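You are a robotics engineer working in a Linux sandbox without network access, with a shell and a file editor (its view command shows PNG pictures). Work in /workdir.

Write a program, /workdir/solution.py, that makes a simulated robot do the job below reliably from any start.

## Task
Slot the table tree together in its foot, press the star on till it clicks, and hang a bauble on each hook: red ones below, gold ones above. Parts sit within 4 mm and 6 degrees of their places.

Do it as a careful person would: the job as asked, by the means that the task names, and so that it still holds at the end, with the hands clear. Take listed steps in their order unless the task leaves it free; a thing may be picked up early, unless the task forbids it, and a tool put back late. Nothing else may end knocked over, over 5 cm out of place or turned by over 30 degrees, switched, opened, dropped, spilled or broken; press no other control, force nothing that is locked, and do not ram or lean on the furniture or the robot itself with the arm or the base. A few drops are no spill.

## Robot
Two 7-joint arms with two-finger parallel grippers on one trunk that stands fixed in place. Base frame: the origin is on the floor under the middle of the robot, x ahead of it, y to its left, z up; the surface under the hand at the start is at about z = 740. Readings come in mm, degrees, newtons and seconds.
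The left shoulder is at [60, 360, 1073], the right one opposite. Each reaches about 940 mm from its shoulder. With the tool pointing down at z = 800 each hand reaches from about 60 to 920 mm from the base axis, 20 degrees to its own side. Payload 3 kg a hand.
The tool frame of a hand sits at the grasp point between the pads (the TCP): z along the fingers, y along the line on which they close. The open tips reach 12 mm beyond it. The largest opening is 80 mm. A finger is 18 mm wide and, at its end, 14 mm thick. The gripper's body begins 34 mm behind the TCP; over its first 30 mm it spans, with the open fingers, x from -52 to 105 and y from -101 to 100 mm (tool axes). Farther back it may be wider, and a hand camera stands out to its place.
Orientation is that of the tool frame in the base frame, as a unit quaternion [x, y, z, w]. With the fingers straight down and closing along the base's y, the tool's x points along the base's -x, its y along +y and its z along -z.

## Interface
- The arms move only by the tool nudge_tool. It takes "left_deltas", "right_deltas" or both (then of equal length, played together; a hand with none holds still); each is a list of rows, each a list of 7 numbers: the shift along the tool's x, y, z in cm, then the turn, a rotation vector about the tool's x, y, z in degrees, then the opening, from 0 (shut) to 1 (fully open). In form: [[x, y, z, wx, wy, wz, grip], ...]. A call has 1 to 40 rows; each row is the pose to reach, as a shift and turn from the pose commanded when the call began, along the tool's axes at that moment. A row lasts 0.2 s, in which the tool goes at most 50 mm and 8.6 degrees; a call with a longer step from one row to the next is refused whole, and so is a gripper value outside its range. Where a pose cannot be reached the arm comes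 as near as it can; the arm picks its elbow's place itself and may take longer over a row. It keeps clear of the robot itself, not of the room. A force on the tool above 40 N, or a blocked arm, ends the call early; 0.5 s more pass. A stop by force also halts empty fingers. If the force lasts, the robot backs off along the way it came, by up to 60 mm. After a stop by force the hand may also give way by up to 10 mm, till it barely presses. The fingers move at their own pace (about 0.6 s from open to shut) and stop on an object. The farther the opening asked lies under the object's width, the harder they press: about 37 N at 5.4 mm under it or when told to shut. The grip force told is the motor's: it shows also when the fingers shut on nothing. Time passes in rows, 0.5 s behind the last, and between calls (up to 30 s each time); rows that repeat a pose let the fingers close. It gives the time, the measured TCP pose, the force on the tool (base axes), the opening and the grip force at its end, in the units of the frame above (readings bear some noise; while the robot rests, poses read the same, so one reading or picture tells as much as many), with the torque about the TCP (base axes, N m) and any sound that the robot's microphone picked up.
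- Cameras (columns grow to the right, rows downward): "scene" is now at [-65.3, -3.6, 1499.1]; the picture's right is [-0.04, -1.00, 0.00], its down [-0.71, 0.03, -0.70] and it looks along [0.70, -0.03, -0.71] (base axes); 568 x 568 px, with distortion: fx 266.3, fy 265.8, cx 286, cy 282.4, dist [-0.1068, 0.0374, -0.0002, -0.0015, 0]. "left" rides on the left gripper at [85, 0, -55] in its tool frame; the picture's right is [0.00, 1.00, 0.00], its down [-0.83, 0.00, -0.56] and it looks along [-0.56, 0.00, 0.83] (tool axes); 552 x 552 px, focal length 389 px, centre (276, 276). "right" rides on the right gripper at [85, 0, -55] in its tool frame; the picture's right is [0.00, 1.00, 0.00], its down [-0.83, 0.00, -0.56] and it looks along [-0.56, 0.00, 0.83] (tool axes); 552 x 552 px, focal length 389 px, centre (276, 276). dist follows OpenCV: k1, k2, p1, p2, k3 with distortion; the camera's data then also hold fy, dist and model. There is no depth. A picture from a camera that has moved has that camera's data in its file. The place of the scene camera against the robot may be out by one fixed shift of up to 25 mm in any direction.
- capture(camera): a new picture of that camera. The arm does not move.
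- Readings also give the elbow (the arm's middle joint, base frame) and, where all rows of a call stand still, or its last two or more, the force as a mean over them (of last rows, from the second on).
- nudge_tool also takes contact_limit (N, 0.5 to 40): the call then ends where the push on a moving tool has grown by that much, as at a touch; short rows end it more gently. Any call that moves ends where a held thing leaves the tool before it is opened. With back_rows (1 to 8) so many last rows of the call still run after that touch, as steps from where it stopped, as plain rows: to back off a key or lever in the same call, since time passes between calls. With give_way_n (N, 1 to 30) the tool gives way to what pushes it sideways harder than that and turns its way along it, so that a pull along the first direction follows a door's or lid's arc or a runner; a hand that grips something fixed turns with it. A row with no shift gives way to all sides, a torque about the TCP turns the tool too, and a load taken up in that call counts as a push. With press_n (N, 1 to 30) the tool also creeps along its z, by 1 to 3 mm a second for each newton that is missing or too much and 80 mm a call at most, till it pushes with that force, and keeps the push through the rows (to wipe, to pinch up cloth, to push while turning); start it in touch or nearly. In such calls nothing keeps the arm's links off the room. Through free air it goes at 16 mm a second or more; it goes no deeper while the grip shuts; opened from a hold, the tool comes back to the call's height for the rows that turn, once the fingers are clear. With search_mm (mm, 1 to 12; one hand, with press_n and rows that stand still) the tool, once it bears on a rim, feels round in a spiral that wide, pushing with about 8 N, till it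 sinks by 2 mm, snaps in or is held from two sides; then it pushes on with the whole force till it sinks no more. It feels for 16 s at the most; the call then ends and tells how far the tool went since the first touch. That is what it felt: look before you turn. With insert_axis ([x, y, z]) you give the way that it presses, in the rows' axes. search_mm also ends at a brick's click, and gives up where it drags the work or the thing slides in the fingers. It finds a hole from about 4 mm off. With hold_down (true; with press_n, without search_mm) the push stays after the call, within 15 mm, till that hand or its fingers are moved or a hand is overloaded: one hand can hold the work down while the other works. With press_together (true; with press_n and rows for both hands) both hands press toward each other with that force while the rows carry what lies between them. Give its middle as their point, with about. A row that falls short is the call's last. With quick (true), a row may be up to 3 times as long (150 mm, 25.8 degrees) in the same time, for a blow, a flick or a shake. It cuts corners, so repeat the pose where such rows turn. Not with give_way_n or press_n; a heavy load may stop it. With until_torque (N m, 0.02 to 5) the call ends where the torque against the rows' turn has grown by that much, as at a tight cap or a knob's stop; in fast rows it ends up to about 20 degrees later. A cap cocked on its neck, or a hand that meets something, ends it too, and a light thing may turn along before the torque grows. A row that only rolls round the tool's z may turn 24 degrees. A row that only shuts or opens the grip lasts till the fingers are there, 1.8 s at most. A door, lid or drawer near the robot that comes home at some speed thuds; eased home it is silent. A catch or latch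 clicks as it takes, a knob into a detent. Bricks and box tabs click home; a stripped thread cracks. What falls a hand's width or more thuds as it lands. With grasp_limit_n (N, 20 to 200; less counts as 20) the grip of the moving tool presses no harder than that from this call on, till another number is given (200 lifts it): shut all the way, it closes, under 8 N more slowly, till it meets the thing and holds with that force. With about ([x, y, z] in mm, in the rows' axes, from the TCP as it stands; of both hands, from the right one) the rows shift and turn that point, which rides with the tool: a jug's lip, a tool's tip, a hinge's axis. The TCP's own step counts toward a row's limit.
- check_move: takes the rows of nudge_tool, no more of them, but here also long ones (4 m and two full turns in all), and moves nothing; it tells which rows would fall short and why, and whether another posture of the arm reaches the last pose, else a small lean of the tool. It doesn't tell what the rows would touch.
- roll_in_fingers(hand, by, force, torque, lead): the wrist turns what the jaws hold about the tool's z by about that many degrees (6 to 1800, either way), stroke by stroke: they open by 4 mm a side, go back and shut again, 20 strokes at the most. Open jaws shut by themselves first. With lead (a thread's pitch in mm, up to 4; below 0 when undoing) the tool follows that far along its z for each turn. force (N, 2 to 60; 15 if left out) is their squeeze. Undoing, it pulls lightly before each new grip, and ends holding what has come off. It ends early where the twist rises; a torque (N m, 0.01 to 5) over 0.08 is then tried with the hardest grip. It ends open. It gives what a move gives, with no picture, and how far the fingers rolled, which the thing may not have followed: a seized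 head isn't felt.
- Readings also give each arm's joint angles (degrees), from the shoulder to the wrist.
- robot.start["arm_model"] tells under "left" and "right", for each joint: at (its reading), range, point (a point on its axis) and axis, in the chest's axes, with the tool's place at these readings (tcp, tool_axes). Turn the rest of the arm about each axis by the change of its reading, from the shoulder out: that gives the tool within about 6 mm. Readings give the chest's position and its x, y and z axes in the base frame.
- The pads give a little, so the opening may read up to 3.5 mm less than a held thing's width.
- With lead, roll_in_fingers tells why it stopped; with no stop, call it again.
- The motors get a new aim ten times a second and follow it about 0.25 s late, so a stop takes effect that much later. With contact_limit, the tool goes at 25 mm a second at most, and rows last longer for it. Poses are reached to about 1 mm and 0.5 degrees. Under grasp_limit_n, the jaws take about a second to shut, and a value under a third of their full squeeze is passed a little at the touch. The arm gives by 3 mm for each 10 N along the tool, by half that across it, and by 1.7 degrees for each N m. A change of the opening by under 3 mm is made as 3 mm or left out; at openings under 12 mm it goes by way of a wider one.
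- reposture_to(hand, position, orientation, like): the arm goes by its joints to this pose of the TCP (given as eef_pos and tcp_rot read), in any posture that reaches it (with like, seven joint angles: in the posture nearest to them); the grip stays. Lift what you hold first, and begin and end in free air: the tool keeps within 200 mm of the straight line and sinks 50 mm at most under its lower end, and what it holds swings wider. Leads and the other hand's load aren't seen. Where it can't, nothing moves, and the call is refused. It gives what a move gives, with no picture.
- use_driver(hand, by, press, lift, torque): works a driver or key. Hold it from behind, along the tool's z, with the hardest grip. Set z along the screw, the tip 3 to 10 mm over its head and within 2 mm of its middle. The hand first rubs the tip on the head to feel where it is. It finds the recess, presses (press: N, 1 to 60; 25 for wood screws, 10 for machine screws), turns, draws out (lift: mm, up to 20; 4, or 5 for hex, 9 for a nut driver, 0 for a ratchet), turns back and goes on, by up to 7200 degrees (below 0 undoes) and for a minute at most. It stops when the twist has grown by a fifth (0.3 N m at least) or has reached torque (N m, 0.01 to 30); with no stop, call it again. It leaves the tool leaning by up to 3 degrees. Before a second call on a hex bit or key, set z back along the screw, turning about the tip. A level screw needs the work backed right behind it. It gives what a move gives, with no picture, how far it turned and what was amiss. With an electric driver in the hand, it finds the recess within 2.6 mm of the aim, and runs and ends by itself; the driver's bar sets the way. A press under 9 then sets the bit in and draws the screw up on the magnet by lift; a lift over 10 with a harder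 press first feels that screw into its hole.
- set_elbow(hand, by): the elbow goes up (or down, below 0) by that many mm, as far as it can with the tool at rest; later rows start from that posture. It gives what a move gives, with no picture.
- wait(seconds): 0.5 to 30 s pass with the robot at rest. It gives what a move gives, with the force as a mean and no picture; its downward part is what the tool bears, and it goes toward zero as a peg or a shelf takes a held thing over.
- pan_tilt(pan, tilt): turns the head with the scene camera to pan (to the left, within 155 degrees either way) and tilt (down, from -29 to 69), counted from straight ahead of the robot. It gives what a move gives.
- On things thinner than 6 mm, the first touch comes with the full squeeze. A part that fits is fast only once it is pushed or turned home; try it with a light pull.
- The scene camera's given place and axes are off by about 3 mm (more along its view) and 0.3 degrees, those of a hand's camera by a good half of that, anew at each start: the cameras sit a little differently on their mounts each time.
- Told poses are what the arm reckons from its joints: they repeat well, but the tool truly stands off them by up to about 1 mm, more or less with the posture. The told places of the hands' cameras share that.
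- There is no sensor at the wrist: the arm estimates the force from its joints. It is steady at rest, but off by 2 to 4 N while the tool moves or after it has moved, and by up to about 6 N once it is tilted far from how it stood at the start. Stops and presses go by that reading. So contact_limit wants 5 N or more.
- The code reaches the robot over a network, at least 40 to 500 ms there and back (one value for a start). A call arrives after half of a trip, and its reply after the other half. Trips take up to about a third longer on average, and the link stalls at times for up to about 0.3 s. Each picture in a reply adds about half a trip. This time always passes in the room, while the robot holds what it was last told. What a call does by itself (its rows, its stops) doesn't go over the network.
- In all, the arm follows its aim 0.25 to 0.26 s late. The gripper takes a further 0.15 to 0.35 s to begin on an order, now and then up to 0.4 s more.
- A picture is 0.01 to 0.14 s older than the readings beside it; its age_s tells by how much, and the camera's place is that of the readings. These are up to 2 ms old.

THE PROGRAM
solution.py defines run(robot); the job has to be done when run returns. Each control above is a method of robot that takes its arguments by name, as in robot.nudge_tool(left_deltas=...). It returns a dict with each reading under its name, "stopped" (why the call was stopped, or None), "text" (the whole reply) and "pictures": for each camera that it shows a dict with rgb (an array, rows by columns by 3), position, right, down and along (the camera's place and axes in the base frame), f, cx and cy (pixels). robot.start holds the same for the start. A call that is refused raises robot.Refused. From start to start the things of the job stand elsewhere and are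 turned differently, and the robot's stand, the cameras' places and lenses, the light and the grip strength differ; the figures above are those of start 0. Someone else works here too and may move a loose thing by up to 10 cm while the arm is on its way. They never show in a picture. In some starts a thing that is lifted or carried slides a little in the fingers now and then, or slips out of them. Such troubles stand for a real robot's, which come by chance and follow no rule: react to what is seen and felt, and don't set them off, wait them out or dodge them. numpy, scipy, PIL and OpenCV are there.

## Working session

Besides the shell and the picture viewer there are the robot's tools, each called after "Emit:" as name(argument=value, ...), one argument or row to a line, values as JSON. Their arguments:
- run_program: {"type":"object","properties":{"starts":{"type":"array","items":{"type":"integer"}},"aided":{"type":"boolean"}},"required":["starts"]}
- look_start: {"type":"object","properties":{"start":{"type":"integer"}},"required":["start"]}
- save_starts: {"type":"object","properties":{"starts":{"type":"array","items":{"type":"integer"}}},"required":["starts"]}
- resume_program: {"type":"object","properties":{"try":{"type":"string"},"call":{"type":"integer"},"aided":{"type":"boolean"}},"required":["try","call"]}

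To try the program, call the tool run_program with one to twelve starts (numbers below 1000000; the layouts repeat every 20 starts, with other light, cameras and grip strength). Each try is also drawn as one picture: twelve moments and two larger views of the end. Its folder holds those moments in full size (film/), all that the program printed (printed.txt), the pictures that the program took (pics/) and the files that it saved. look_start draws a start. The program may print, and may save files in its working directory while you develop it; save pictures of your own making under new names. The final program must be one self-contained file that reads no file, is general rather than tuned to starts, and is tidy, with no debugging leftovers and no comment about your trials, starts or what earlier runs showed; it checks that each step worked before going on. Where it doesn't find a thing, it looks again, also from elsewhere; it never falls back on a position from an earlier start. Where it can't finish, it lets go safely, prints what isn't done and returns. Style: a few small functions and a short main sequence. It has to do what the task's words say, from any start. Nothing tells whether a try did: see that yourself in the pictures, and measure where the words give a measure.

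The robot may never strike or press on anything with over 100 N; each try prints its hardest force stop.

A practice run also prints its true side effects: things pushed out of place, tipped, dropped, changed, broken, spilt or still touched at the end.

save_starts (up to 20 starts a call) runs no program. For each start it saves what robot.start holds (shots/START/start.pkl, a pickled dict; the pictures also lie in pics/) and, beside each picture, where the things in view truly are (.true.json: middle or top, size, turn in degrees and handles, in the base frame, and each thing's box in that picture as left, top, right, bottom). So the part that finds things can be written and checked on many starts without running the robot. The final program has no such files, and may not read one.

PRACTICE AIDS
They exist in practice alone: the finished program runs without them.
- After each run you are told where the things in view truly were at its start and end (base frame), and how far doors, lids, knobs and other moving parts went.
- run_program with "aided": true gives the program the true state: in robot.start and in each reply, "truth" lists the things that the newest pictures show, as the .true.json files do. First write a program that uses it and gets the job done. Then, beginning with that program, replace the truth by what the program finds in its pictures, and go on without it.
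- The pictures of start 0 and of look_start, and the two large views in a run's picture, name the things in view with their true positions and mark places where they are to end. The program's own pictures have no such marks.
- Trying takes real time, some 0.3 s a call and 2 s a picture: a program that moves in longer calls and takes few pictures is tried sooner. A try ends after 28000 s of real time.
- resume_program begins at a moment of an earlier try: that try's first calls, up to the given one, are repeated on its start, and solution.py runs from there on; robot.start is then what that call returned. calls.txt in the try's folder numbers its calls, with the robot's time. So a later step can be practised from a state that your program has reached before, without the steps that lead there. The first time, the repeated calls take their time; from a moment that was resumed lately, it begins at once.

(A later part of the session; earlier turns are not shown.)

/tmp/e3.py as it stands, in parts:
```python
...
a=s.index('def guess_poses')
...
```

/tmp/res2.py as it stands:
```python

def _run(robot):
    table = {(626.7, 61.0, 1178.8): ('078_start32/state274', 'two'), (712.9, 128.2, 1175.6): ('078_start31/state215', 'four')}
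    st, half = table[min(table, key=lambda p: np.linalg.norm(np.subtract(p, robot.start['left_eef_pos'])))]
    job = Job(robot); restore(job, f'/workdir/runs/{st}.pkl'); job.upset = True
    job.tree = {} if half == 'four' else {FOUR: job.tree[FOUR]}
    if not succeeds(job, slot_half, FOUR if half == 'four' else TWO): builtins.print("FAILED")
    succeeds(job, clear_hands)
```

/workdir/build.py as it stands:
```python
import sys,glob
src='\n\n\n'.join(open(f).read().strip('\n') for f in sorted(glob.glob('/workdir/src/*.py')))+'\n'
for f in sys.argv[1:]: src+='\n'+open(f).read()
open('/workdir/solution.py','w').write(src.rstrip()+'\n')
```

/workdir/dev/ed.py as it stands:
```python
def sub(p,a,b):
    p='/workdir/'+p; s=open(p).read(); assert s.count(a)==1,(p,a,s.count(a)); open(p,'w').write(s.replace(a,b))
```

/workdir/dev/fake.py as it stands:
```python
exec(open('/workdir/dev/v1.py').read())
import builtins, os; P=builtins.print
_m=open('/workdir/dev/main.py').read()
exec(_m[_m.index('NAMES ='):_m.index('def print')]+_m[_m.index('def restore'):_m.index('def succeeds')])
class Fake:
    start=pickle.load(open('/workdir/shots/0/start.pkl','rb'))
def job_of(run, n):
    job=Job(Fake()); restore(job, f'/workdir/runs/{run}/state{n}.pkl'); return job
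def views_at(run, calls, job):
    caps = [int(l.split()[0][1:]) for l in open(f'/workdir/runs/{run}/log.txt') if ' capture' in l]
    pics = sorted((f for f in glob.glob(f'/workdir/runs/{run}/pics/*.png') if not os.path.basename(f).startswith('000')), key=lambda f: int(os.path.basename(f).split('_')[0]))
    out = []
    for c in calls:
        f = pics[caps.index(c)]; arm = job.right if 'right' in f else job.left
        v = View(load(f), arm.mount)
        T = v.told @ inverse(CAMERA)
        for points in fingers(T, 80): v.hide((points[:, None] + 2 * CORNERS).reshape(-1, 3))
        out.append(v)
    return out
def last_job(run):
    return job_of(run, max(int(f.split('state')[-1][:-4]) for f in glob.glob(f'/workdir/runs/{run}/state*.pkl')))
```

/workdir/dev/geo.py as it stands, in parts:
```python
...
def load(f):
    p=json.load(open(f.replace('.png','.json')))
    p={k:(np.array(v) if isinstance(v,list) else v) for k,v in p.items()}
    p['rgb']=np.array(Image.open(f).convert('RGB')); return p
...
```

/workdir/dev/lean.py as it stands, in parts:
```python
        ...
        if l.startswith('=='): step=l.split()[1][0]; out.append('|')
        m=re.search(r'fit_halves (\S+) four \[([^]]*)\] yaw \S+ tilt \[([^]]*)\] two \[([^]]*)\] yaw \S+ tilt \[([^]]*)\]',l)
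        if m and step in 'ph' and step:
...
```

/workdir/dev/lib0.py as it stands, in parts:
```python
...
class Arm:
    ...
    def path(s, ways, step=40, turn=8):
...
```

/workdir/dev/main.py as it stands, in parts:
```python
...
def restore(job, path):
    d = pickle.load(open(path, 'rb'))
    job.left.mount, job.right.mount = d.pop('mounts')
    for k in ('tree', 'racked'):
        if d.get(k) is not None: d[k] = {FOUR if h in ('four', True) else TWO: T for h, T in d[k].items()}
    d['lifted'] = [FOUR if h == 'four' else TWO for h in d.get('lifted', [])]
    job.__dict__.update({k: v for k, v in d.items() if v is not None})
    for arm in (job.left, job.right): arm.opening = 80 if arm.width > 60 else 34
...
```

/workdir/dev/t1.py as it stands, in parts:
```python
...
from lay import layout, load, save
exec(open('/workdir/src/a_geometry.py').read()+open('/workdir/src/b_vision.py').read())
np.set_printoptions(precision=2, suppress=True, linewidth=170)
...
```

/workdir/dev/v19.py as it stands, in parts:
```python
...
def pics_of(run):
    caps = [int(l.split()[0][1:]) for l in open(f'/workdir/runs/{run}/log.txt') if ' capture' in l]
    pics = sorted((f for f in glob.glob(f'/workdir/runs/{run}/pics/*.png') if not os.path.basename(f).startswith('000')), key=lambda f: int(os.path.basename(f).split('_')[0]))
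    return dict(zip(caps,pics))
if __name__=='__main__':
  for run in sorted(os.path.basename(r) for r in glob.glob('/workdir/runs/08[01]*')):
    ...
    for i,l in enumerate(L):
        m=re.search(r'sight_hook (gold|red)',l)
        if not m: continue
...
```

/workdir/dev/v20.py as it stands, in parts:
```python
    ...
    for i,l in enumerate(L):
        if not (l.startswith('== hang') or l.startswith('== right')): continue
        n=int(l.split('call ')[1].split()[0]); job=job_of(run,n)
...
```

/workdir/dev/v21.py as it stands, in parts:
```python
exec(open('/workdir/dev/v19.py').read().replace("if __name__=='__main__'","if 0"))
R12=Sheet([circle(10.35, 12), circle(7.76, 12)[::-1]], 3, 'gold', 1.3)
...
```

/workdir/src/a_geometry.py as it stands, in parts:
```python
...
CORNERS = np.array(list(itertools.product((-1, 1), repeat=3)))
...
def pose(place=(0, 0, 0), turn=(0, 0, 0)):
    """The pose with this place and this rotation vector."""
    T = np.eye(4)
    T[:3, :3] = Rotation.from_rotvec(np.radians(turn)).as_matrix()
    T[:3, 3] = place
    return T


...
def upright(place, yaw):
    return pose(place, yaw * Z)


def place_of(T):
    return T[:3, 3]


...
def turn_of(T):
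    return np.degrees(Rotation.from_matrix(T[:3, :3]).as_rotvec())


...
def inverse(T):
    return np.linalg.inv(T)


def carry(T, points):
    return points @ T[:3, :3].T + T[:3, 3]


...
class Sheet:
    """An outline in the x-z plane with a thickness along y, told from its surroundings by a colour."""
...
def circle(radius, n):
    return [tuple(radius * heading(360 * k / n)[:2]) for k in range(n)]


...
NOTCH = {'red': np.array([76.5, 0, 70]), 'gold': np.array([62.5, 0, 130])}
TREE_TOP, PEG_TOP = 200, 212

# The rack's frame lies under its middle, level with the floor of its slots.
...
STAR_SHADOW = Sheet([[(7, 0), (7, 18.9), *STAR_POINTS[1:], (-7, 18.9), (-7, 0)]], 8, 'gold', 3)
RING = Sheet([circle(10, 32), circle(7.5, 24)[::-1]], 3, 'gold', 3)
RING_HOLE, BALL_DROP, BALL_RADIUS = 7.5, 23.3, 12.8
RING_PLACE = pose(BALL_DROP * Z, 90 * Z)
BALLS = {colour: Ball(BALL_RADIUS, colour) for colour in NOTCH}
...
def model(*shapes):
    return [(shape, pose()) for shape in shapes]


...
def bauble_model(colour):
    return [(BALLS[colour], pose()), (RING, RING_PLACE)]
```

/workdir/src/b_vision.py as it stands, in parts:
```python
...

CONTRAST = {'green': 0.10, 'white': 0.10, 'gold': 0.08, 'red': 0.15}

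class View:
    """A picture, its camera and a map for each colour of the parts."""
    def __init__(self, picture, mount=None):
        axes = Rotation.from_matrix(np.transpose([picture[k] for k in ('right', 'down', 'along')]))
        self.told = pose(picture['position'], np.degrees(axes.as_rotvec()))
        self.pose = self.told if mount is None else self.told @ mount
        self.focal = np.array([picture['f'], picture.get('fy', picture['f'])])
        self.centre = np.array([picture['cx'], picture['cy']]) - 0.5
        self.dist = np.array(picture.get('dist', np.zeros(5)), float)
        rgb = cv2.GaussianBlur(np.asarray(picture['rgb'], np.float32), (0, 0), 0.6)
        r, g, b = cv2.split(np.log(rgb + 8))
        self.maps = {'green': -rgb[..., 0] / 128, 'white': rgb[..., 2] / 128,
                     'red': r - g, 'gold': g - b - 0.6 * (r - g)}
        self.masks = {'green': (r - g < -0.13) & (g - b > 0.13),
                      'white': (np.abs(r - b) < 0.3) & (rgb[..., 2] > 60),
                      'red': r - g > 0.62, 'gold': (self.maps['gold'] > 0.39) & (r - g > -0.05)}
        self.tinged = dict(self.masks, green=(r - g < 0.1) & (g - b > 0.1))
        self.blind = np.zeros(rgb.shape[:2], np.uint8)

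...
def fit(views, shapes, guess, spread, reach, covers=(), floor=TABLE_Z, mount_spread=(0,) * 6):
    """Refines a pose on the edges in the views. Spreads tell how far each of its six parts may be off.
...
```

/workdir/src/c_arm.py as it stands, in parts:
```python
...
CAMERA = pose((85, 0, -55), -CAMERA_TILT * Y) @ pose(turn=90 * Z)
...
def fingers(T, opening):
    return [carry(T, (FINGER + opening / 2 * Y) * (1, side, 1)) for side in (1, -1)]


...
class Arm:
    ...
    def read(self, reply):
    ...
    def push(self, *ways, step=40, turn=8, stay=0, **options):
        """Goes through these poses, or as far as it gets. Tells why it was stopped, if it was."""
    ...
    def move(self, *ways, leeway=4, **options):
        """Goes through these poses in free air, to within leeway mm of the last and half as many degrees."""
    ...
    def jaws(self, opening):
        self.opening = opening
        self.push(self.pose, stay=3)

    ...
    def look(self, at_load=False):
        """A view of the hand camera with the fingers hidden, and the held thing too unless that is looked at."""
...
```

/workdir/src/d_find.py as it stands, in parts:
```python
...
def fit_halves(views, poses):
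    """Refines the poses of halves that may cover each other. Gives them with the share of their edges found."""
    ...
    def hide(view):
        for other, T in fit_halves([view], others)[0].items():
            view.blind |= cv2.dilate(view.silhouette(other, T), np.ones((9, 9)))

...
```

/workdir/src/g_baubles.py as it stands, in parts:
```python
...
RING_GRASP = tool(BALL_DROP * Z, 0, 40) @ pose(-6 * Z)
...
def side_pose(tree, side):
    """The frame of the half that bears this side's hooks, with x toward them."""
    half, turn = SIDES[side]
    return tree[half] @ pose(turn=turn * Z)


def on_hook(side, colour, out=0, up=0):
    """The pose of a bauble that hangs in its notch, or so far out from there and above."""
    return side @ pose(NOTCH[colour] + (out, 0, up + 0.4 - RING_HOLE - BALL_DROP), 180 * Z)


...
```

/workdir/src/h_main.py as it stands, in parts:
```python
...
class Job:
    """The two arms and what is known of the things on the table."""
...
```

View /tmp/a.png

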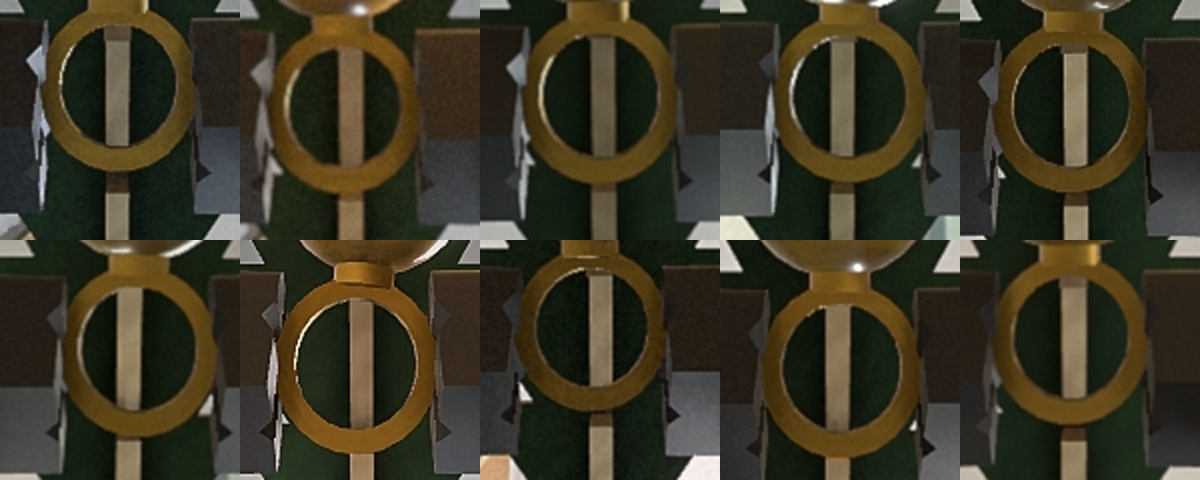

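```bash
cd /workdir && cat > dev/v22.py <<'E'
exec(open('/workdir/dev/v19.py').read().replace("if __name__=='__main__'","if 0"))
print=lambda *a:None
A=[]
for run in sorted(os.path.basename(r) for r in glob.glob('/workdir/runs/'+sys.argv[1]+'*')):
    L=open(f'/workdir/runs/{run}/log.txt').read().splitlines(); pics=pics_of(run); job=last_job(run); out=[]
    for i,l in enumerate(L):
        if re.search(r'take (gold|red)',l): taken=np.array(list(map(float,re.search(r'\[([^]]*)\] yaw',l)[1].split())))
        if 'GRIP' in l: gp=np.array(eval(l.split('p=')[1]))
        m=re.search(r'sight_hook (gold|red)',l)
        if m:
            v=View(load(pics[int(L[i-1].split()[0][1:])]), job.right.mount); T=v.told@inverse(CAMERA)
            for points in fingers(T, 18.5): v.hide((points[:, None] + 2 * CORNERS).reshape(-1, 3))
            b=T@inverse(RING_GRASP)
            seen,share,_=fit([v],bauble_model(m[1]),b,(1,1,3,3,3,0),5)
            old=carry(inverse(b)@seen,31*Z)-31*Z
        if not (l.startswith('== hang') or l.startswith('== right')): continue
        n=int(l.split('call ')[1].split()[0]); job=job_of(run,n)
        if not job.hung: continue
        cs=[int(x.split()[0][1:]) for x in L[i:i+30] if ' capture' in x][:2]
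        views=views_at(run,cs,job)
        tree,share=fit_halves(views,job.tree)
        side,colour=job.hung[-1]
        place=on_hook(side_pose(tree,side),colour)
        seen,sh,_=fit(views,model(BALLS[colour]),place,(3,3,3,0,0,0),6,tree.items())
        full,sh2,_=fit(views,bauble_model(colour)[1:],seen,(0.2,0.2,0.2,5,5,5),3,tree.items())
        if share>0.4: A.append([*old,*place_of(inverse(place)@seen),*turn_of(inverse(place)@full),sh2])
A=np.array(A); ok=A[:,5]<1.5
np.set_printoptions(precision=2,suppress=True)
P(A[ok].mean(0),A[ok].std(0)); u=A[:,3]+A[:,0]
P('uncorrected x', u.mean().round(2),u.std().round(2),u.min().round(1),u.max().round(1), A[~ok])
P('roll by y', [(y, A[abs(A[:,4]-y)<0.5,6].round().tolist()) for y in (0,-1,-2,-3)])
E
python dev/v22.py "08[01]"
```

```text
[-0.7  -0.65  0.5   0.01 -1.19 -0.15 -1.54 -0.35 -0.15  0.54] [0.79 0.62 0.69 0.78 1.02 0.36 2.32 1.55 0.77 0.11]
uncorrected x -0.72 0.99 -3.5 1.6 [[ 1.74 -0.33  2.98 -3.84  0.01  2.42 -1.1  -1.42  1.23  0.7 ]]
roll by y [(0, [-0.0, 1.0, 1.0, 2.0, 1.0, 0.0, 2.0, 1.0, 1.0, -1.0, -2.0, -1.0, -1.0, -1.0, 2.0, 2.0, -1.0, -1.0, 1.0]), (-1, [1.0, 0.0, -1.0, 1.0, -3.0, -1.0, -0.0, 0.0, -3.0, -2.0, -2.0, 1.0, -4.0]), (-2, [-2.0, -3.0, -1.0, -0.0, -3.0, -3.0, -4.0, -2.0, -1.0, -2.0, -1.0, -5.0, -5.0, -1.0, -4.0, -2.0, -3.0, -5.0, -3.0, -4.0, -3.0]), (-3, [-6.0, -6.0, -6.0, -6.0, -6.0])]
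```

```bash
cd /workdir && cat > dev/v23.py <<'E'
exec(open('/workdir/dev/v19.py').read().replace("if __name__=='__main__'","if 0"))
print=lambda *a:None
A=[]
for run in sorted(os.path.basename(r) for r in glob.glob('/workdir/runs/'+sys.argv[1]+'*')):
    L=open(f'/workdir/runs/{run}/log.txt').read().splitlines(); pics=pics_of(run); job=last_job(run); out=[]
    for i,l in enumerate(L):
        m=re.search(r'sight_hook (gold|red)',l)
        if m:
            v=View(load(pics[int(L[i-1].split()[0][1:])]), job.right.mount); T=v.told@inverse(CAMERA)
            for points in fingers(T, 18.5): v.hide((points[:, None] + 2 * CORNERS).reshape(-1, 3))
            b=T@inverse(RING_GRASP)
            inh,share,_=fit([v],bauble_model(m[1]),b,(1,1,3,3,3,0),5)
            D=inverse(b)@inh
            mv=[x for x in L[i+1:i+9] if re.search(r'#\d+ t=',x) and 'w=1' in x]
            if mv: p=np.array(eval(re.search(r'p=(\[[^]]*\])',mv[-1])[1])); F=np.array(eval(re.search(r'F=(\[[^]]*\])',mv[-1])[1]))
            c=[int(x.split()[0][1:]) for x in L[i+1:i+14] if ' capture' in x][:1]
        if not (l.startswith('== hang') or l.startswith('== right')): continue
        n=int(l.split('call ')[1].split()[0]); job=job_of(run,n)
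        if not job.hung: continue
        cs=[int(x.split()[0][1:]) for x in L[i:i+30] if ' capture' in x][:2]
        views=views_at(run,cs,job)
        tree,share2=fit_halves(views,job.tree)
        side,colour=job.hung[-1]
        place=on_hook(side_pose(tree,side),colour)
        seen,sh,_=fit(views,model(BALLS[colour]),place,(3,3,3,0,0,0),6,tree.items())
        close=views_at(run,c,job)
        shapes=[(s, pose(-BALL_DROP*Z)@loc) for s,loc in bauble_model(colour)]
        full,sh2,_=fit(close,shapes,place@pose(BALL_DROP*Z),(0.5,2,2,8,0,0),4)
        tcp=carry(inverse(on_hook(side_pose(job.tree,side),colour)),p)
        A.append([place_of(inverse(place)@seen)[1],turn_of(inverse(place)@full)[0],turn_of(D)[0],carry(D,BALL_DROP*Z)[1],tcp[1],carry(inverse(place),p)[1],carry(inverse(place),p)[2]+D[2,3]-27.9,F[2],colour=='red'])
        out.append(' '.join(f'{x:.1f}' for x in np.array(A[-1])[[0,1,2,5,6]]))
    if out: P(run[4:],' | '.join(out))
A=np.array(A)
np.set_printoptions(precision=2,suppress=True,linewidth=150)
P('ball y, roll close, inhand roll, inhand ring y, tcp y (old tree), tcp y (new tree), height, Fz, red');P(A.mean(0));P(A.std(0));P(np.corrcoef(A.T)[:2])
E
python dev/v23.py "08[01]"
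```

```text
start41 -1.6 -3.6 1.2 -0.5 1.5 | -2.4 -4.7 -0.0 0.3 0.8 | -0.6 -1.4 -1.2 -0.8 0.7 | -0.8 -2.0 2.9 0.0 0.5 | -0.4 -0.5 1.6 -0.4 1.9 | -0.7 -2.7 0.9 0.1 0.9
start42 -0.9 -1.0 1.5 -0.4 0.4 | -0.1 3.0 -0.1 -0.5 0.9 | -0.1 0.2 0.0 -0.4 0.2 | -0.3 1.2 2.7 -0.5 0.2 | 0.2 1.4 -0.7 -0.2 1.2 | -1.8 1.7 -0.7 0.5 0.3
start44 -2.6 -8.0 -1.7 0.8 0.6 | -2.0 -1.9 -2.5 0.5 0.6 | -2.8 -8.6 1.2 1.4 0.5 | -2.1 -7.7 -3.7 1.0 0.9 | -2.7 -8.5 0.2 1.3 1.7 | -1.7 -3.7 0.8 1.0 0.8
start47 0.3 0.7 3.2 1.0 1.3 | -2.3 -2.6 0.8 1.4 0.2 | 0.4 4.2 0.9 1.8 1.4 | -1.3 -3.8 1.2 0.5 0.5 | 0.5 0.9 0.5 -0.5 -0.0 | -1.2 -7.3 2.0 1.3 0.4
start101 0.1 0.8 0.5 0.4 0.4 | -1.6 -4.6 0.1 1.2 0.7 | 0.2 0.8 -0.3 0.5 0.6 | 0.1 0.7 -0.7 0.0 0.8 | -2.0 -4.7 1.0 1.4 1.2 | -0.6 -2.0 0.9 0.7 0.8
start107 -1.2 -2.7 1.6 1.3 1.1 | 0.0 0.4 0.5 0.3 0.8 | 0.1 0.8 0.6 0.9 1.0 | -1.7 -5.5 0.6 0.8 0.6 | -1.0 -1.4 -0.8 -0.2 0.7 | -2.4 -6.3 0.4 0.5 0.1
start110 -2.7 -9.2 0.1 1.0 2.3 | -2.0 -7.3 -1.1 0.5 1.1 | -2.8 -8.3 -1.0 0.6 2.8 | -2.1 -5.9 -1.6 1.3 1.3 | -1.4 -1.7 -1.2 -0.6 0.6 | 0.0 -0.1 2.8 -0.9 3.6
start114 -2.4 -6.5 -1.4 -0.1 2.1 | -2.4 -1.8 -0.3 0.4 1.1 | -1.0 -1.6 -0.2 0.6 0.3 | -0.6 -1.6 0.3 -0.9 1.0 | -1.0 -1.6 -1.8 -0.6 0.5 | -0.2 1.2 -0.7 -1.6 1.2
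start117 -0.3 -0.1 -1.4 -0.4 1.6 | -2.1 -6.2 -2.4 0.6 0.8 | -0.1 1.3 -1.0 -0.3 1.1 | -1.0 -2.7 -0.8 -0.0 0.4 | -2.5 -6.7 3.1 0.5 1.4 | -2.3 -8.1 0.9 1.3 1.0
start119 -2.3 -6.5 2.2 1.2 1.0 | 0.1 1.5 -2.3 0.2 0.2 | 0.1 1.3 -1.0 -0.4 0.9 | -2.0 -3.4 1.1 2.2 1.0 | -0.1 3.9 0.3 0.1 0.8 | -2.2 -1.5 -0.8 1.2 0.4
ball y, roll close, inhand roll, inhand ring y, tcp y (old tree), tcp y (new tree), height, Fz, red
[-1.17 -2.5   0.12 -0.65  0.32  0.37  0.93  1.82  0.5 ]
[1.02 3.49 1.45 0.52 0.78 0.77 0.64 2.36 0.5 ]
[[ 1.    0.86  0.12  0.08 -0.52 -0.51 -0.11 -0.05  0.15]
 [ 0.86  1.    0.04  0.12 -0.46 -0.47 -0.19 -0.14  0.08]]
```

```bash
cd /workdir && sed -n 366,380p runs/081_start110/log.txt | cut -c1-130; grep -n "" runs/081_start110/calls.txt | sed -n 420,430p | cut -c1-120; cat dev/mkres.py; sed -n 1,50p dev/log.py
```

```text
  #375 t=590.8 r 9 {'contact_limit': 10} p=[447.1, -23.9, 793.5] F=[-1.0, 0.6, 1.4] w=33.7 q=[-41, 67, 66, 140, -143, 45, 90] 
  #376 GRIP right w=18.5 t=592.6 p=[447.1, -23.9, 793.6]
  #376 t=592.6 r 4  p=[447.1, -23.9, 793.6] F=[-1.1, 0.9, 1.4] w=18.5 q=[-41, 67, 66, 140, -143, 45, 90] 
  #377 t=594.3 r 5  p=[447.5, -24.2, 853.5] F=[-1.4, 1.8, 0.5] w=18.5 q=[-45, 61, 74, 143, -133, 43, 86] 
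  #379 t=596.8 r 8  p=[622.1, -79.6, 887.2] F=[-0.2, 0.4, 1.1] w=18.5 q=[-46, 62, 71, 123, -119, 36, 71] 
  #380 capture {'camera': 'right'}
  fit39 sight_hook red n=1 share=0.70 [625.2 -78.1 860.9] yaw 27.5 tilt [ 1.  -2.1]
  fit40 sight_hook green n=1 share=0.97 [728.5 -23.5 747.3] yaw -61.7 tilt [-0.1  0. ]
  #381 t=599.4 r 8  p=[643.9, -66.2, 816.6] F=[-2.8, -0.1, 2.1] w=18.5 q=[-37, 69, 64, 114, -124, 36, 71] 
  #382 t=601.2 r 6  p=[659.8, -59.4, 817.4] F=[-1.8, 0.5, 1.1] w=18.5 q=[-36, 71, 64, 110, -121, 36, 68] 
  #383 t=602.7 r 4  p=[659.4, -58.3, 814.2] F=[-3.2, -1.1, 6.1] w=18.5 q=[-36, 71, 64, 110, -123, 36, 70] 
  #384 t=604.8 r 4  p=[659.3, -58.4, 814.7] F=[-1.9, -0.1, 1.7] w=31.4 q=[-36, 71, 64, 110, -123, 36, 70] 
  #385 t=606.7 r 6  p=[598.4, -91.1, 842.4] F=[-0.7, 0.9, 1.0] w=31.4 q=[-45, 63, 67, 125, -124, 37, 75] 
  #386 capture {'camera': 'right'}
  fit41 hangs red n=1 share=0.79 [663.  -59.9 786.5] yaw 27.6 tilt [-0.  -0.1]
420:420 655.0 s nudge_tool
421:421 656.9 s nudge_tool
422:422 658.9 s nudge_tool
423:423 659.1 s capture
424:424 659.5 s check_move
425:425 662.4 s nudge_tool
426:426 664.7 s set_elbow
427:427 664.9 s capture
428:428 665.2 s check_move
429:429 668.0 s nudge_tool
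430:430 668.2 s capture
# mkres.py RUN... : builds a program that resumes after the DROP of any of these runs
import sys, re, glob, os
table = {}
for run in sys.argv[1:]:
    L = open(f'/workdir/runs/{run}/log.txt').read().split('\n')
    k = next(i for i, l in enumerate(L) if l.startswith('DROP'))
    g = next(l for l in L[k:] if 'GRIP' in l); call, t = int(g.split()[0][1:]), float(re.search(r't=([\d.]+)', g)[1])
    half = [l for l in L[:k] if l.startswith('== ')][-1].split("'")[1]
    st = min(n for n in (int(f.split('state')[-1][:-4]) for f in glob.glob(f'/workdir/runs/{run}/state*.pkl')) if n > call)
    table[tuple(eval(g.split('p=')[1]))] = (f'{run}/state{st}', half); print(run, call)
open('/tmp/res2.py', 'w').write(f'''
def _run(robot):
    table = {table!r}
    st, half = table[min(table, key=lambda p: np.linalg.norm(np.subtract(p, robot.start['left_eef_pos'])))]
    job = Job(robot); restore(job, f'/workdir/runs/{{st}}.pkl'); job.upset = True
    job.tree = {{}} if half == 'four' else {{FOUR: job.tree[FOUR]}}
    if not succeeds(job, slot_half, FOUR if half == 'four' else TWO): builtins.print("FAILED")
    succeeds(job, clear_hands)
''')
os.system('cd /workdir; python build.py dev/log.py dev/main.py /tmp/res2.py')
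np.set_printoptions(precision=1, suppress=True, linewidth=200)
def show(T):
    return f'{place_of(T)} yaw {yaw_of(T):.1f} tilt {turn_of(inverse(upright((0,0,0),yaw_of(T)))@T)[:2]}'
class Spy:
    def __init__(s, robot):
        s.r, s.start, s.Refused, s.n, s.truth, s.verbose = robot, robot.start, robot.Refused, 0, {}, True
        s.note(robot.start)
    def note(s, r):
        s.t = r.get('time_s', getattr(s, '__dict__').get('t', 0))
        for t in r.get('truth') or []: s.truth[t['name']] = t
    def __getattr__(s, name):
        f = getattr(s.r, name)
        def call(**kw):
            r = f(**kw); s.n += 1; s.note(r)
            if name == 'nudge_tool':
                d = 'left' if 'left_deltas' in kw else 'right'
                w = r[d + '_gripper_width']; o = s.__dict__.setdefault('grip', {})
                if kw[d + '_deltas'][-1][6] == 0 and d not in o: o[d] = (r['time_s'], r[d + '_eef_pos']); print(f'  #{s.n} GRIP {d} w={w} t={r["time_s"]} p={r[d + "_eef_pos"]}')
                if kw[d + '_deltas'][-1][6] > 0: o.pop(d, 0)
            if name == 'nudge_tool':
                d = 'left' if 'left_deltas' in kw else 'right'
                o = {k: v for k, v in kw.items() if 'deltas' not in k}
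                extra = [l for l in r['text'].split('\n') if not l.startswith(('left', 'right', 'time_s', 'chest', 'head', 'stops so far'))]
                if s.verbose or o or r['stopped'] or 'heard' in r['text']:
                    print(f"  #{s.n} t={r['time_s']} {d[0]} {len(kw[d+'_deltas'])} {o or ''} p={r[d+'_eef_pos']} F={r[d+'_force']} w={r[d+'_gripper_width']} q={[round(q) for q in r[d+'_joint angles']]} {' | '.join(extra)[:330]}")
            elif name == 'check_move' and 'every row is in reach' not in r['text']:
                print(f'  #{s.n} check', r['text'][:200].replace('\n', ' '))
            elif name == 'reposture_to': print(f'  #{s.n} reposture', kw['hand'], r['time_s'], r[kw['hand'] + '_joint angles'], r['stopped'])
            elif name == 'set_elbow': print(f'  #{s.n} elbow', kw['hand'], r['time_s'], [round(q) for q in r[kw['hand'] + '_joint angles']], r['stopped'])
            elif name == 'capture' and s.verbose: print(f'  #{s.n} capture', kw)
            return r
        return call
_init = View.__init__
def _keep(self, picture, mount=None):
    _init(self, picture, mount); self.rgb = np.asarray(picture['rgb'])
View.__init__ = _keep
def overlay(views, shapes, T, covers, floor, name):
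    out = []
    for v in views:
        pts, nrm, edge = trace(v, shapes, T, 0.5, covers, floor)
        allp = np.concatenate([v.project(carry(T @ l, list(sh.edges(carry(inverse(T @ l), place_of(v.pose))))[0])).reshape(-1, 2) for sh, l in shapes] + [v.project(place_of(T))[None]])
        lo, hi = np.maximum(allp.min(0) - 25, 0).astype(int), np.minimum(allp.max(0) + 25, 551).astype(int)
        if min(hi - lo) < 5: continue
        k = min(6, 480 / max(hi - lo)); im = v.rgb.copy(); im[v.blind > 0] //= 2
        im = cv2.resize(np.ascontiguousarray(im[lo[1]:hi[1], lo[0]:hi[0], ::-1]), None, fx=k, fy=k, interpolation=cv2.INTER_CUBIC)
        px = v.project(carry(T, pts))
        for p, m in zip(px, np.sum(px * nrm, 1) - edge):
            cv2.circle(im, tuple(int(c) for c in ((p - lo + 0.5) * k - 0.5).round()), 1, (255, 255, 0) if abs(m) < 1.2 else (255, 0, 255), -1)
        pad = np.zeros((484, im.shape[1] + 4, 3), np.uint8); pad[:im.shape[0], :im.shape[1]] = im[:484]; out.append(pad)
    if out: cv2.imwrite(name + '.jpg', np.hstack(out), [1, 88])
```

```bash
cd /workdir && cat > /tmp/exp.py <<'E'
def _run(robot):
    job = Job(robot); restore(job, '/workdir/runs/081_start110/state386.pkl')
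    arm = job.right; arm.opening = 0; colour = 'red'
    place = on_hook(side_pose(job.tree, 'left'), colour)
    shapes = [(s, pose(-BALL_DROP * Z) @ loc) for s, loc in bauble_model(colour)]
    def at(y, up, x=0): return place @ pose((x, y, up)) @ RING_GRASP
    def rel(): return place_of(inverse(place) @ arm.pose @ inverse(RING_GRASP))
    def see():
        T, share, _ = fit([arm.look(at_load=True)], shapes, place @ pose(BALL_DROP * Z), (0.5, 2, 2, 10, 0, 0), 4)
        D = inverse(place) @ T
        return f'ring y {D[1,3]:.1f} z {D[2,3]-BALL_DROP:.1f} roll {turn_of(D)[0]:.1f}'
    arm.move(at(0, 5), step=4, stay=1)
    for y, up in [(0, 0.5), (0.5, 0.5), (1, 0.5), (1.5, 0.5), (0, 0.5), (-0.5, 0.5), (-1, 0.5), (-1.5, 0.5), (-2, 0.5), (1, -2), (-1, -2), (1, 3), (-1, 3)]:
        arm.move(at(y, 3), step=2, stay=1); a = rel()
        arm.move(at(y, up), step=2, stay=1); b = rel(); before = see()
        arm.jaws(32); c = rel()
        builtins.print(y, up, a, b, c, before, '->', see())
        arm.jaws(0)
E
python build.py dev/log.py dev/main.py /tmp/exp.py
```

```text
(no output)
```

Emit:
resume_program(
  try="081_start110",
  call=381,
  aided=true,
)

```text
start 110: the program ran to its end; ended at 691 s after 79 calls; force stops 0; side effects: tree bauble1 is still touched; picture: runs/082_start110/film.png
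truly, at the start (base frame, mm): tree foot middle [728.0, -25.0, 750.0], turned -120.0 degrees; four-hook tree half middle [843.0, 180.0, 844.0], turned -138.0 degrees; two-hook tree half middle [806.0, 254.0, 850.0], turned -138.0 degrees; hanging bauble middle [451.0, -23.0, 776.0], turned -142.0 degrees; hanging bauble middle [440.0, -107.0, 776.0], turned -142.0 degrees; hanging bauble middle [403.0, -59.0, 776.0], turned -142.0 degrees; hanging bauble middle [488.0, -70.0, 776.0], turned -142.0 degrees; hanging bauble middle [356.0, -96.0, 776.0], turned -142.0 degrees; hanging bauble middle [392.0, -143.0, 776.0], turned -142.0 degrees; tree star middle [477.0, -154.0, 785.0], turned 128.0 degrees; bauble board middle [440.0, -107.0, 751.0], turned -142.0 degrees; tree board middle [829.0, 220.0, 748.0], turned -138.0 degrees
truly, at the end (base frame, mm): tree foot middle [730.0, -25.0, 750.0], turned -62.0 degrees; four-hook tree half middle [730.0, -24.0, 846.0], turned -62.0 degrees; two-hook tree half middle [721.0, -29.0, 852.0], turned -153.0 degrees; hanging bauble middle [662.0, -61.0, 795.0], turned -153.0 degrees; hanging bauble middle [694.0, 43.0, 795.0], turned 120.0 degrees; hanging bauble middle [404.0, -59.0, 776.0], turned -142.0 degrees; hanging bauble middle [488.0, -70.0, 776.0], turned -142.0 degrees; hanging bauble middle [390.0, -149.0, 774.0], turned -132.0 degrees; hanging bauble middle [701.0, 30.0, 855.0], turned 118.0 degrees; tree star middle [730.0, -24.0, 975.0], turned 133.0 degrees; bauble board middle [440.0, -107.0, 751.0], turned -142.0 degrees; tree board middle [828.0, 220.0, 748.0], turned -138.0 degrees
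0 0.5 [0.2 0.7 3.4] [-0.3 -0.4  0.6] [-0.3 -0.4  0.7] ring y 2.0 z 1.8 roll -6.1 -> ring y -0.8 z 1.2 roll 0.9
0.5 0.5 [0.2 0.5 2.7] [0.2 0.6 0.5] [0.2 0.6 0.6] ring y 0.3 z 1.1 roll 0.7 -> ring y -0.5 z 1.9 roll -2.2
1 0.5 [0.1 0.3 2.8] [-0.5  1.3  1.2] [-0.4  1.3  1.2] ring y -0.2 z 1.8 roll 1.2 -> ring y 0.4 z 2.0 roll -5.6
1.5 0.5 [0.2 2.3 2.2] [0.4 0.7 1.2] [0.3 0.8 1.2] ring y 0.2 z 2.3 roll -4.2 -> ring y 0.5 z 1.9 roll -6.3
0 0.5 [-0.2 -0.3  2.2] [0.  0.2 0.8] [-0.   0.4  0.8] ring y 0.4 z 1.3 roll -8.1 -> ring y 0.5 z 2.2 roll -5.7
-0.5 0.5 [-0.4 -0.2  3. ] [ 0.6 -0.8  0.4] [ 0.7 -0.9  0.4] ring y -2.0 z 2.0 roll -6.2 -> ring y -0.9 z 1.6 roll -4.0
-1 0.5 [-0.1 -0.7  2.4] [-0.1 -0.6  0.9] [-0.1 -0.7  0.9] ring y -0.9 z 2.1 roll -4.3 -> ring y -1.3 z 2.2 roll -1.2
-1.5 0.5 [ 0.1 -2.   3.2] [-0.  -1.4  0.4] [-0.1 -1.3  0.4] ring y -1.4 z 0.9 roll -3.3 -> ring y -1.2 z 1.4 roll -2.8
-2 0.5 [-0.5 -2.2  2.7] [ 0.4 -2.   0.3] [ 0.4 -2.1  0.3] ring y -2.7 z 1.6 roll -1.7 -> ring y -1.4 z 1.3 roll 0.8
1 -2 [-0.3  1.   3.3] [0.1 1.6 0.2] [0.1 1.6 0.3] ring y 1.2 z 1.4 roll 0.2 -> ring y -0.4 z 2.3 roll -5.1
-1 -2 [ 0.4 -1.2  1.1] [ 0.1 -1.2 -0.4] [-0.3 -1.1 -0.1] ring y -1.8 z 1.5 roll -4.1 -> ring y -1.4 z 0.6 roll -6.0
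1 3 [0.2 0.8 1.2] [0.5 1.2 2.7] [0.5 1.7 2.8] ring y 1.6 z 3.8 roll -7.7 -> ring y -0.3 z 1.8 roll -7.5
-1 3 [-0.2 -1.7  2.8] [ 0.2 -0.8  2.7] [ 0.2 -0.8  2.6] ring y -1.3 z 2.2 roll -6.2 -> ring y -0.2 z 1.1 roll -3.0
```

```bash
cd /workdir && cat > /tmp/a.py <<'E'
import glob,cv2,numpy as np,os
fs=sorted((f for f in glob.glob('/workdir/runs/082_start110/pics/*right.png')),key=lambda f:int(os.path.basename(f).split('_')[0]))[-26:]
ims=[cv2.resize(cv2.imread(f)[260:490,200:350],None,fx=2,fy=2,interpolation=cv2.INTER_CUBIC) for f in fs]
cv2.imwrite('/tmp/a.png',np.vstack([np.hstack([ims[2*k+j] for k in (0,2,4,8)]) for j in (0,1)]))
E
python /tmp/a.py
```

```text
(no output)
```

View /tmp/a.png

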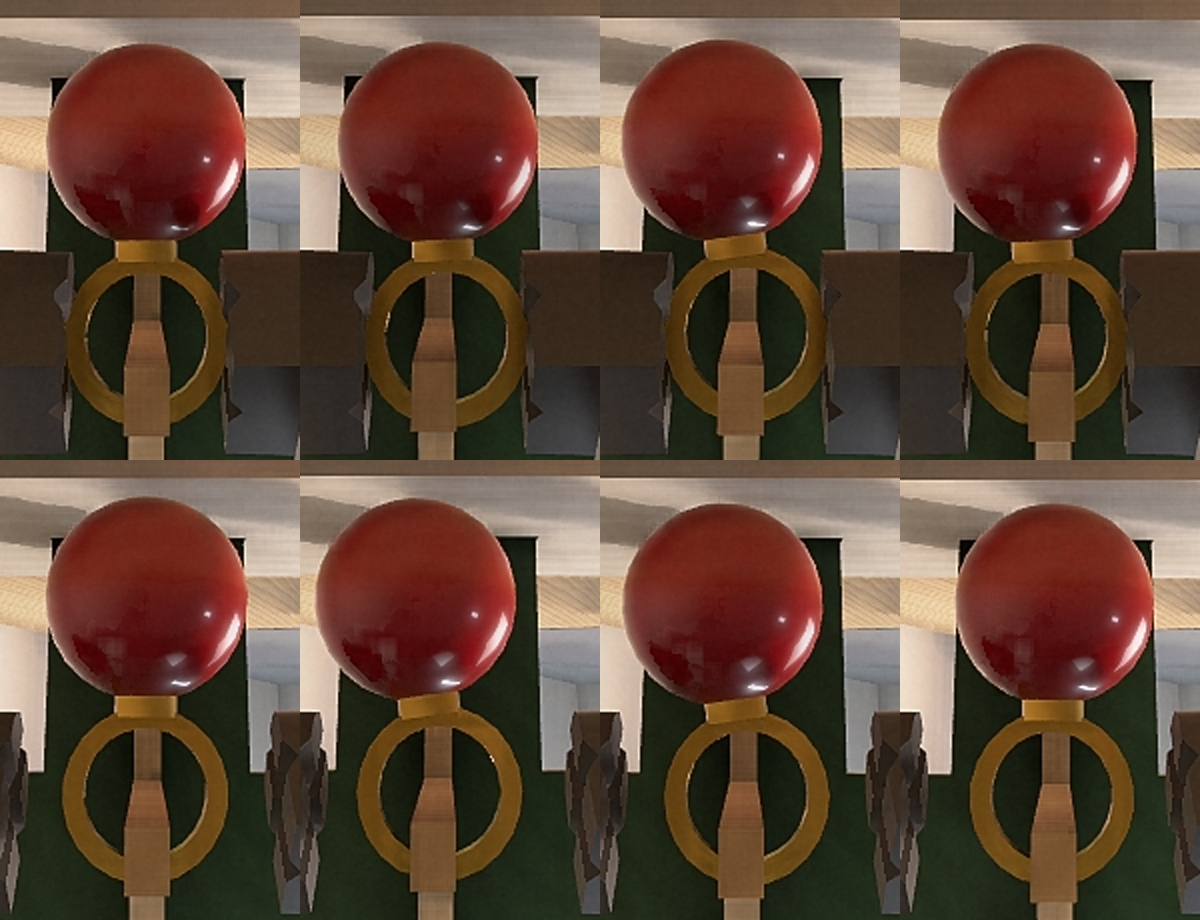

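```bash
cd /workdir && cat > /tmp/e.py <<'E'
exec(open('/workdir/dev/ed.py').read())
f='src/b_vision.py'
sub(f,"CONTRAST = {'green': 0.10, 'white': 0.10,","CONTRAST = {'green': 0.10, 'light': 0.10, 'white': 0.10,")
sub(f,"{'green': -rgb[..., 0] / 128, 'white'","{'green': -rgb[..., 0] / 128, 'light': rgb[..., 0] / 128, 'white'")
sub(f,"green=(r - g < 0.1) & (g - b > 0.1))","green=(r - g < 0.1) & (g - b > 0.1), light=r - g > -0.05)")
f='src/a_geometry.py'
sub(f,'''RING = Sheet([circle(10, 32), circle(7.5, 24)[::-1]], 3, 'gold', 3)
''','''RING, RING_ON_GREEN = (Sheet([circle(10, 32), circle(7.5, 24)[::-1]], 3, colour, 3) for colour in ('gold', 'light'))
''')
sub(f,'''TREE_TOP, PEG_TOP = 200, 212
''','''TIP, TIP_PLACE = Sheet([[(2.5, 0), (2.5, 7), (-2.5, 7), (-2.5, 0)]], 0, 'light', 0.5), pose((7, 0, -4), 90 * Z)
TREE_TOP, PEG_TOP = 200, 212
''')
E
python /tmp/e.py; cat > /tmp/exp.py <<'E'
def _run(robot):
    job = Job(robot); restore(job, '/workdir/runs/081_start110/state386.pkl')
    arm = job.right; arm.opening = 0; colour = 'red'
    side = side_pose(job.tree, 'left'); place = on_hook(side, colour); notch = side @ pose(NOTCH[colour])
    shapes = [(BALLS[colour], pose(-BALL_DROP * Z)), (RING_ON_GREEN, pose(turn=90 * Z))]
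    def at(y, up, roll=0): return place @ pose((0, y, up + BALL_DROP), roll * X) @ pose(-BALL_DROP * Z) @ RING_GRASP
    def rel(): return carry(inverse(place) @ arm.pose @ inverse(RING_GRASP), BALL_DROP * Z) - BALL_DROP * Z
    def see(up):
        v = arm.look(at_load=True)
        T, share, _ = fit([v], shapes, place @ pose((BALL_DROP + up) * Z), (0.3, 2, 2, 10, 5, 0), 4)
        H, s2, _ = fit([v], [(TIP, TIP_PLACE)], notch, (0, 2, 0, 0, 0, 0), 3)
        D = inverse(place) @ T
        return D[1, 3], (inverse(place) @ H)[1, 3], turn_of(D)[0], share, s2
    for up, e in [(1.5, 0), (1.5, 0), (2.5, 0), (2.5, 0), (1.5, 0.4), (1.5, -0.4), (1.5, 0.8), (1.5, -0.8), (1.5, 0)]:
        arm.move(at(0, 6.5), step=4, stay=1)
        ring, hook, roll, s1, s2 = see(6.5)
        y = rel()[1] + hook - ring + e; errs = []
        for k in range(10):
            arm.push(at(y, up, -roll), step=2, stay=1); errs.append(rel()[1] - y)
            if abs(errs[-1]) < 0.2: break
        z = rel()[2]; arm.jaws(32)
        builtins.print(up, e, f'y {y-e:.2f} z {z:.1f}', np.array([ring, hook, roll, s1, s2]), np.array(errs), f'{rel()[1]-y:.2f} ->', np.array(see(1)))
        arm.jaws(0)
E
python build.py dev/log.py dev/main.py /tmp/exp.py
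```

```text
(no output)
```

Emit:
resume_program(
  try="081_start110",
  call=381,
  aided=true,
)

```text
start 110: the program ran to its end; ended at 682 s after 71 calls; force stops 0; side effects: tree bauble1 is still touched; picture: runs/083_start110/film.png
truly, at the start (base frame, mm): tree foot middle [728.0, -25.0, 750.0], turned -120.0 degrees; four-hook tree half middle [843.0, 180.0, 844.0], turned -138.0 degrees; two-hook tree half middle [806.0, 254.0, 850.0], turned -138.0 degrees; hanging bauble middle [451.0, -23.0, 776.0], turned -142.0 degrees; hanging bauble middle [440.0, -107.0, 776.0], turned -142.0 degrees; hanging bauble middle [403.0, -59.0, 776.0], turned -142.0 degrees; hanging bauble middle [488.0, -70.0, 776.0], turned -142.0 degrees; hanging bauble middle [356.0, -96.0, 776.0], turned -142.0 degrees; hanging bauble middle [392.0, -143.0, 776.0], turned -142.0 degrees; tree star middle [477.0, -154.0, 785.0], turned 128.0 degrees; bauble board middle [440.0, -107.0, 751.0], turned -142.0 degrees; tree board middle [829.0, 220.0, 748.0], turned -138.0 degrees
truly, at the end (base frame, mm): tree foot middle [730.0, -25.0, 750.0], turned -62.0 degrees; four-hook tree half middle [730.0, -24.0, 846.0], turned -62.0 degrees; two-hook tree half middle [721.0, -29.0, 852.0], turned -153.0 degrees; hanging bauble middle [663.0, -59.0, 795.0], turned -153.0 degrees; hanging bauble middle [694.0, 43.0, 795.0], turned 120.0 degrees; hanging bauble middle [404.0, -59.0, 776.0], turned -142.0 degrees; hanging bauble middle [488.0, -70.0, 776.0], turned -142.0 degrees; hanging bauble middle [390.0, -149.0, 774.0], turned -132.0 degrees; hanging bauble middle [701.0, 30.0, 855.0], turned 118.0 degrees; tree star middle [730.0, -24.0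, 975.0], turned 133.0 degrees; bauble board middle [440.0, -107.0, 751.0], turned -142.0 degrees; tree board middle [828.0, 220.0, 748.0], turned -138.0 degrees
1.5 0 y -0.45 z 1.3 [ 0.  -0.3 -0.1  0.7  0.7] [0.1] 0.16 -> [-0.6 -0.6 -4.   0.7  0.5]
1.5 0 y -0.15 z 2.1 [-0.2 -0.4 -4.4  0.6  0.7] [-0.2] -0.17 -> [-0.7 -0.5  0.1  0.8  0.5]
2.5 0 y -0.11 z 2.4 [-0.6 -0.6 -4.   0.7  0.7] [-0.1] -0.15 -> [-0.6 -0.5 -1.1  0.8  0.6]
2.5 0 y 0.07 z 2.4 [ 0.3 -0.  -4.4  0.6  0.6] [-0.5  0.9 -0.3 -0.1] -0.34 -> [-0.7 -0.7 -2.7  0.8  0.5]
1.5 0.4 y 0.01 z 1.1 [-0.5 -0.5 -6.3  0.6  0.7] [ 0.4 -0.7 -0.1] -0.14 -> [-0.7 -0.6 -2.7  0.8  0.6]
1.5 -0.4 y 0.12 z 1.0 [ 0.3 -0.1 -9.6  0.7  0.6] [-0.1] -0.06 -> [-0.8 -0.5  0.9  0.8  0.5]
1.5 0.8 y -0.24 z 2.1 [-0.3 -0.4 -9.3  0.7  0.7] [-0.] 0.08 -> [-0.7 -0.5 -3.4  0.7  0.5]
1.5 -0.8 y -0.05 z 1.6 [  0.4  -0.4 -14.2   0.7   0.6] [-1.2  0.3  0.3  0.3 -0.1] -0.16 -> [-1.1 -0.9  0.4  0.8  0.5]
1.5 0 y -0.68 z 1.5 [ -0.6  -1.  -13.4   0.7   0.7] [-0.3  0.2  0.7 -0.8  0.3  0.4 -0.8 -0.2  0. ] 0.05 -> [-0.6 -0.4 -0.4  0.7  0.5]
```

```bash
cd /workdir && cat > dev/v24.py <<'E'
exec(open('/workdir/dev/v19.py').read().replace("if __name__=='__main__'","if 0"))
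print=lambda *a:None
A=[];S=[]
FINE=Sheet([circle(10, 48), circle(7.5, 48)[::-1]], 3, 'light', 3)
for run in sorted(os.path.basename(r) for r in glob.glob('/workdir/runs/'+sys.argv[1]+'*')):
    L=open(f'/workdir/runs/{run}/log.txt').read().splitlines(); pics=pics_of(run); job=last_job(run); out=[]
    for i,l in enumerate(L):
        m=re.search(r'sight_hook (gold|red)',l)
        if re.search(r'take (gold|red)',l): taken=np.array(list(map(float,re.search(r'\[([^]]*)\] yaw',l)[1].split()))); ty=float(re.search(r'yaw (\S+)',l)[1]); tt=list(map(float,l.split('tilt')[1].strip(' []').split()))
        if 'GRIP' in l: gp=np.array(eval(l.split('p=')[1]))
        if m:
            v=View(load(pics[int(L[i-1].split()[0][1:])]), job.right.mount); T=v.told@inverse(CAMERA)
            for points in fingers(T, 18.5): v.hide((points[:, None] + 2 * CORNERS).reshape(-1, 3))
            b=T@inverse(RING_GRASP)@pose(BALL_DROP*Z); row=[]; sh=[]
            told=RING_GRASP[0,3]-carry(inverse(upright(taken,ty)@pose(turn=(*tt,0))),gp)[0]
            for R,spread in ((RING_ON_GREEN,(3,2,3,10,10,0)),(FINE,(3,2,3,10,10,0)),(FINE,(1,2,3,10,10,0)),(FINE,(0.5,2,3,10,10,0))):
                shapes = [(BALLS[m[1]], pose(-BALL_DROP * Z)), (R, pose(turn=90 * Z))]
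                inh,share,_=fit([v],shapes,b@pose(told*X),spread,5)
                D=inverse(b)@inh; row+=[D[0,3]]; sh+=[share]
            row+=[told,turn_of(D)[1],D[1,3],D[2,3]]
            mv=[x for x in L[i+1:i+9] if re.search(r'#\d+ t=',x) and 'w=1' in x]
            if mv: p=np.array(eval(re.search(r'p=(\[[^]]*\])',mv[-1])[1]))
        if not (l.startswith('== hang') or l.startswith('== right')): continue
        n=int(l.split('call ')[1].split()[0]); job=job_of(run,n)
        if not job.hung: continue
        cs=[int(x.split()[0][1:]) for x in L[i:i+30] if ' capture' in x][:2]
        views=views_at(run,cs,job)
        tree,share2=fit_halves(views,job.tree)
        side,colour=job.hung[-1]
        place=on_hook(side_pose(tree,side),colour)
        seen,_,_=fit(views,model(BALLS[colour]),place,(3,3,3,0,0,0),6,tree.items())
        A.append([RING_GRASP[0,3]-carry(inverse(seen),p)[0],*row]); S.append(sh)
A=np.array(A)
np.set_printoptions(precision=2,suppress=True,linewidth=150)
P(A.mean(0));P(A.std(0));P(np.corrcoef(A.T)[0]);E=A[:,1:6]-A[:,:1];P('err',E.mean(0),E.std(0),E.min(0),E.max(0));P(np.min(S,0),A[41])
E
python dev/v24.py "08[01]"
```

```text
[-0.37 -0.93 -0.54 -0.43 -0.32 -0.19 -0.16 -0.48  0.79]
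[0.81 0.68 0.72 0.57 0.41 0.36 1.84 0.5  0.74]
[ 1.    0.65  0.67  0.69  0.64  0.33 -0.32  0.02 -0.18]
err [-0.56 -0.17 -0.06  0.05  0.19] [0.63 0.63 0.58 0.63 0.77] [-1.75 -1.5  -1.15 -1.   -1.03] [0.88 1.29 1.44 1.89 2.43]
[0.37 0.43 0.45 0.43] [-0.73 -0.71 -0.4  -0.35 -0.27 -0.19 -8.78 -0.63  2.53]
```

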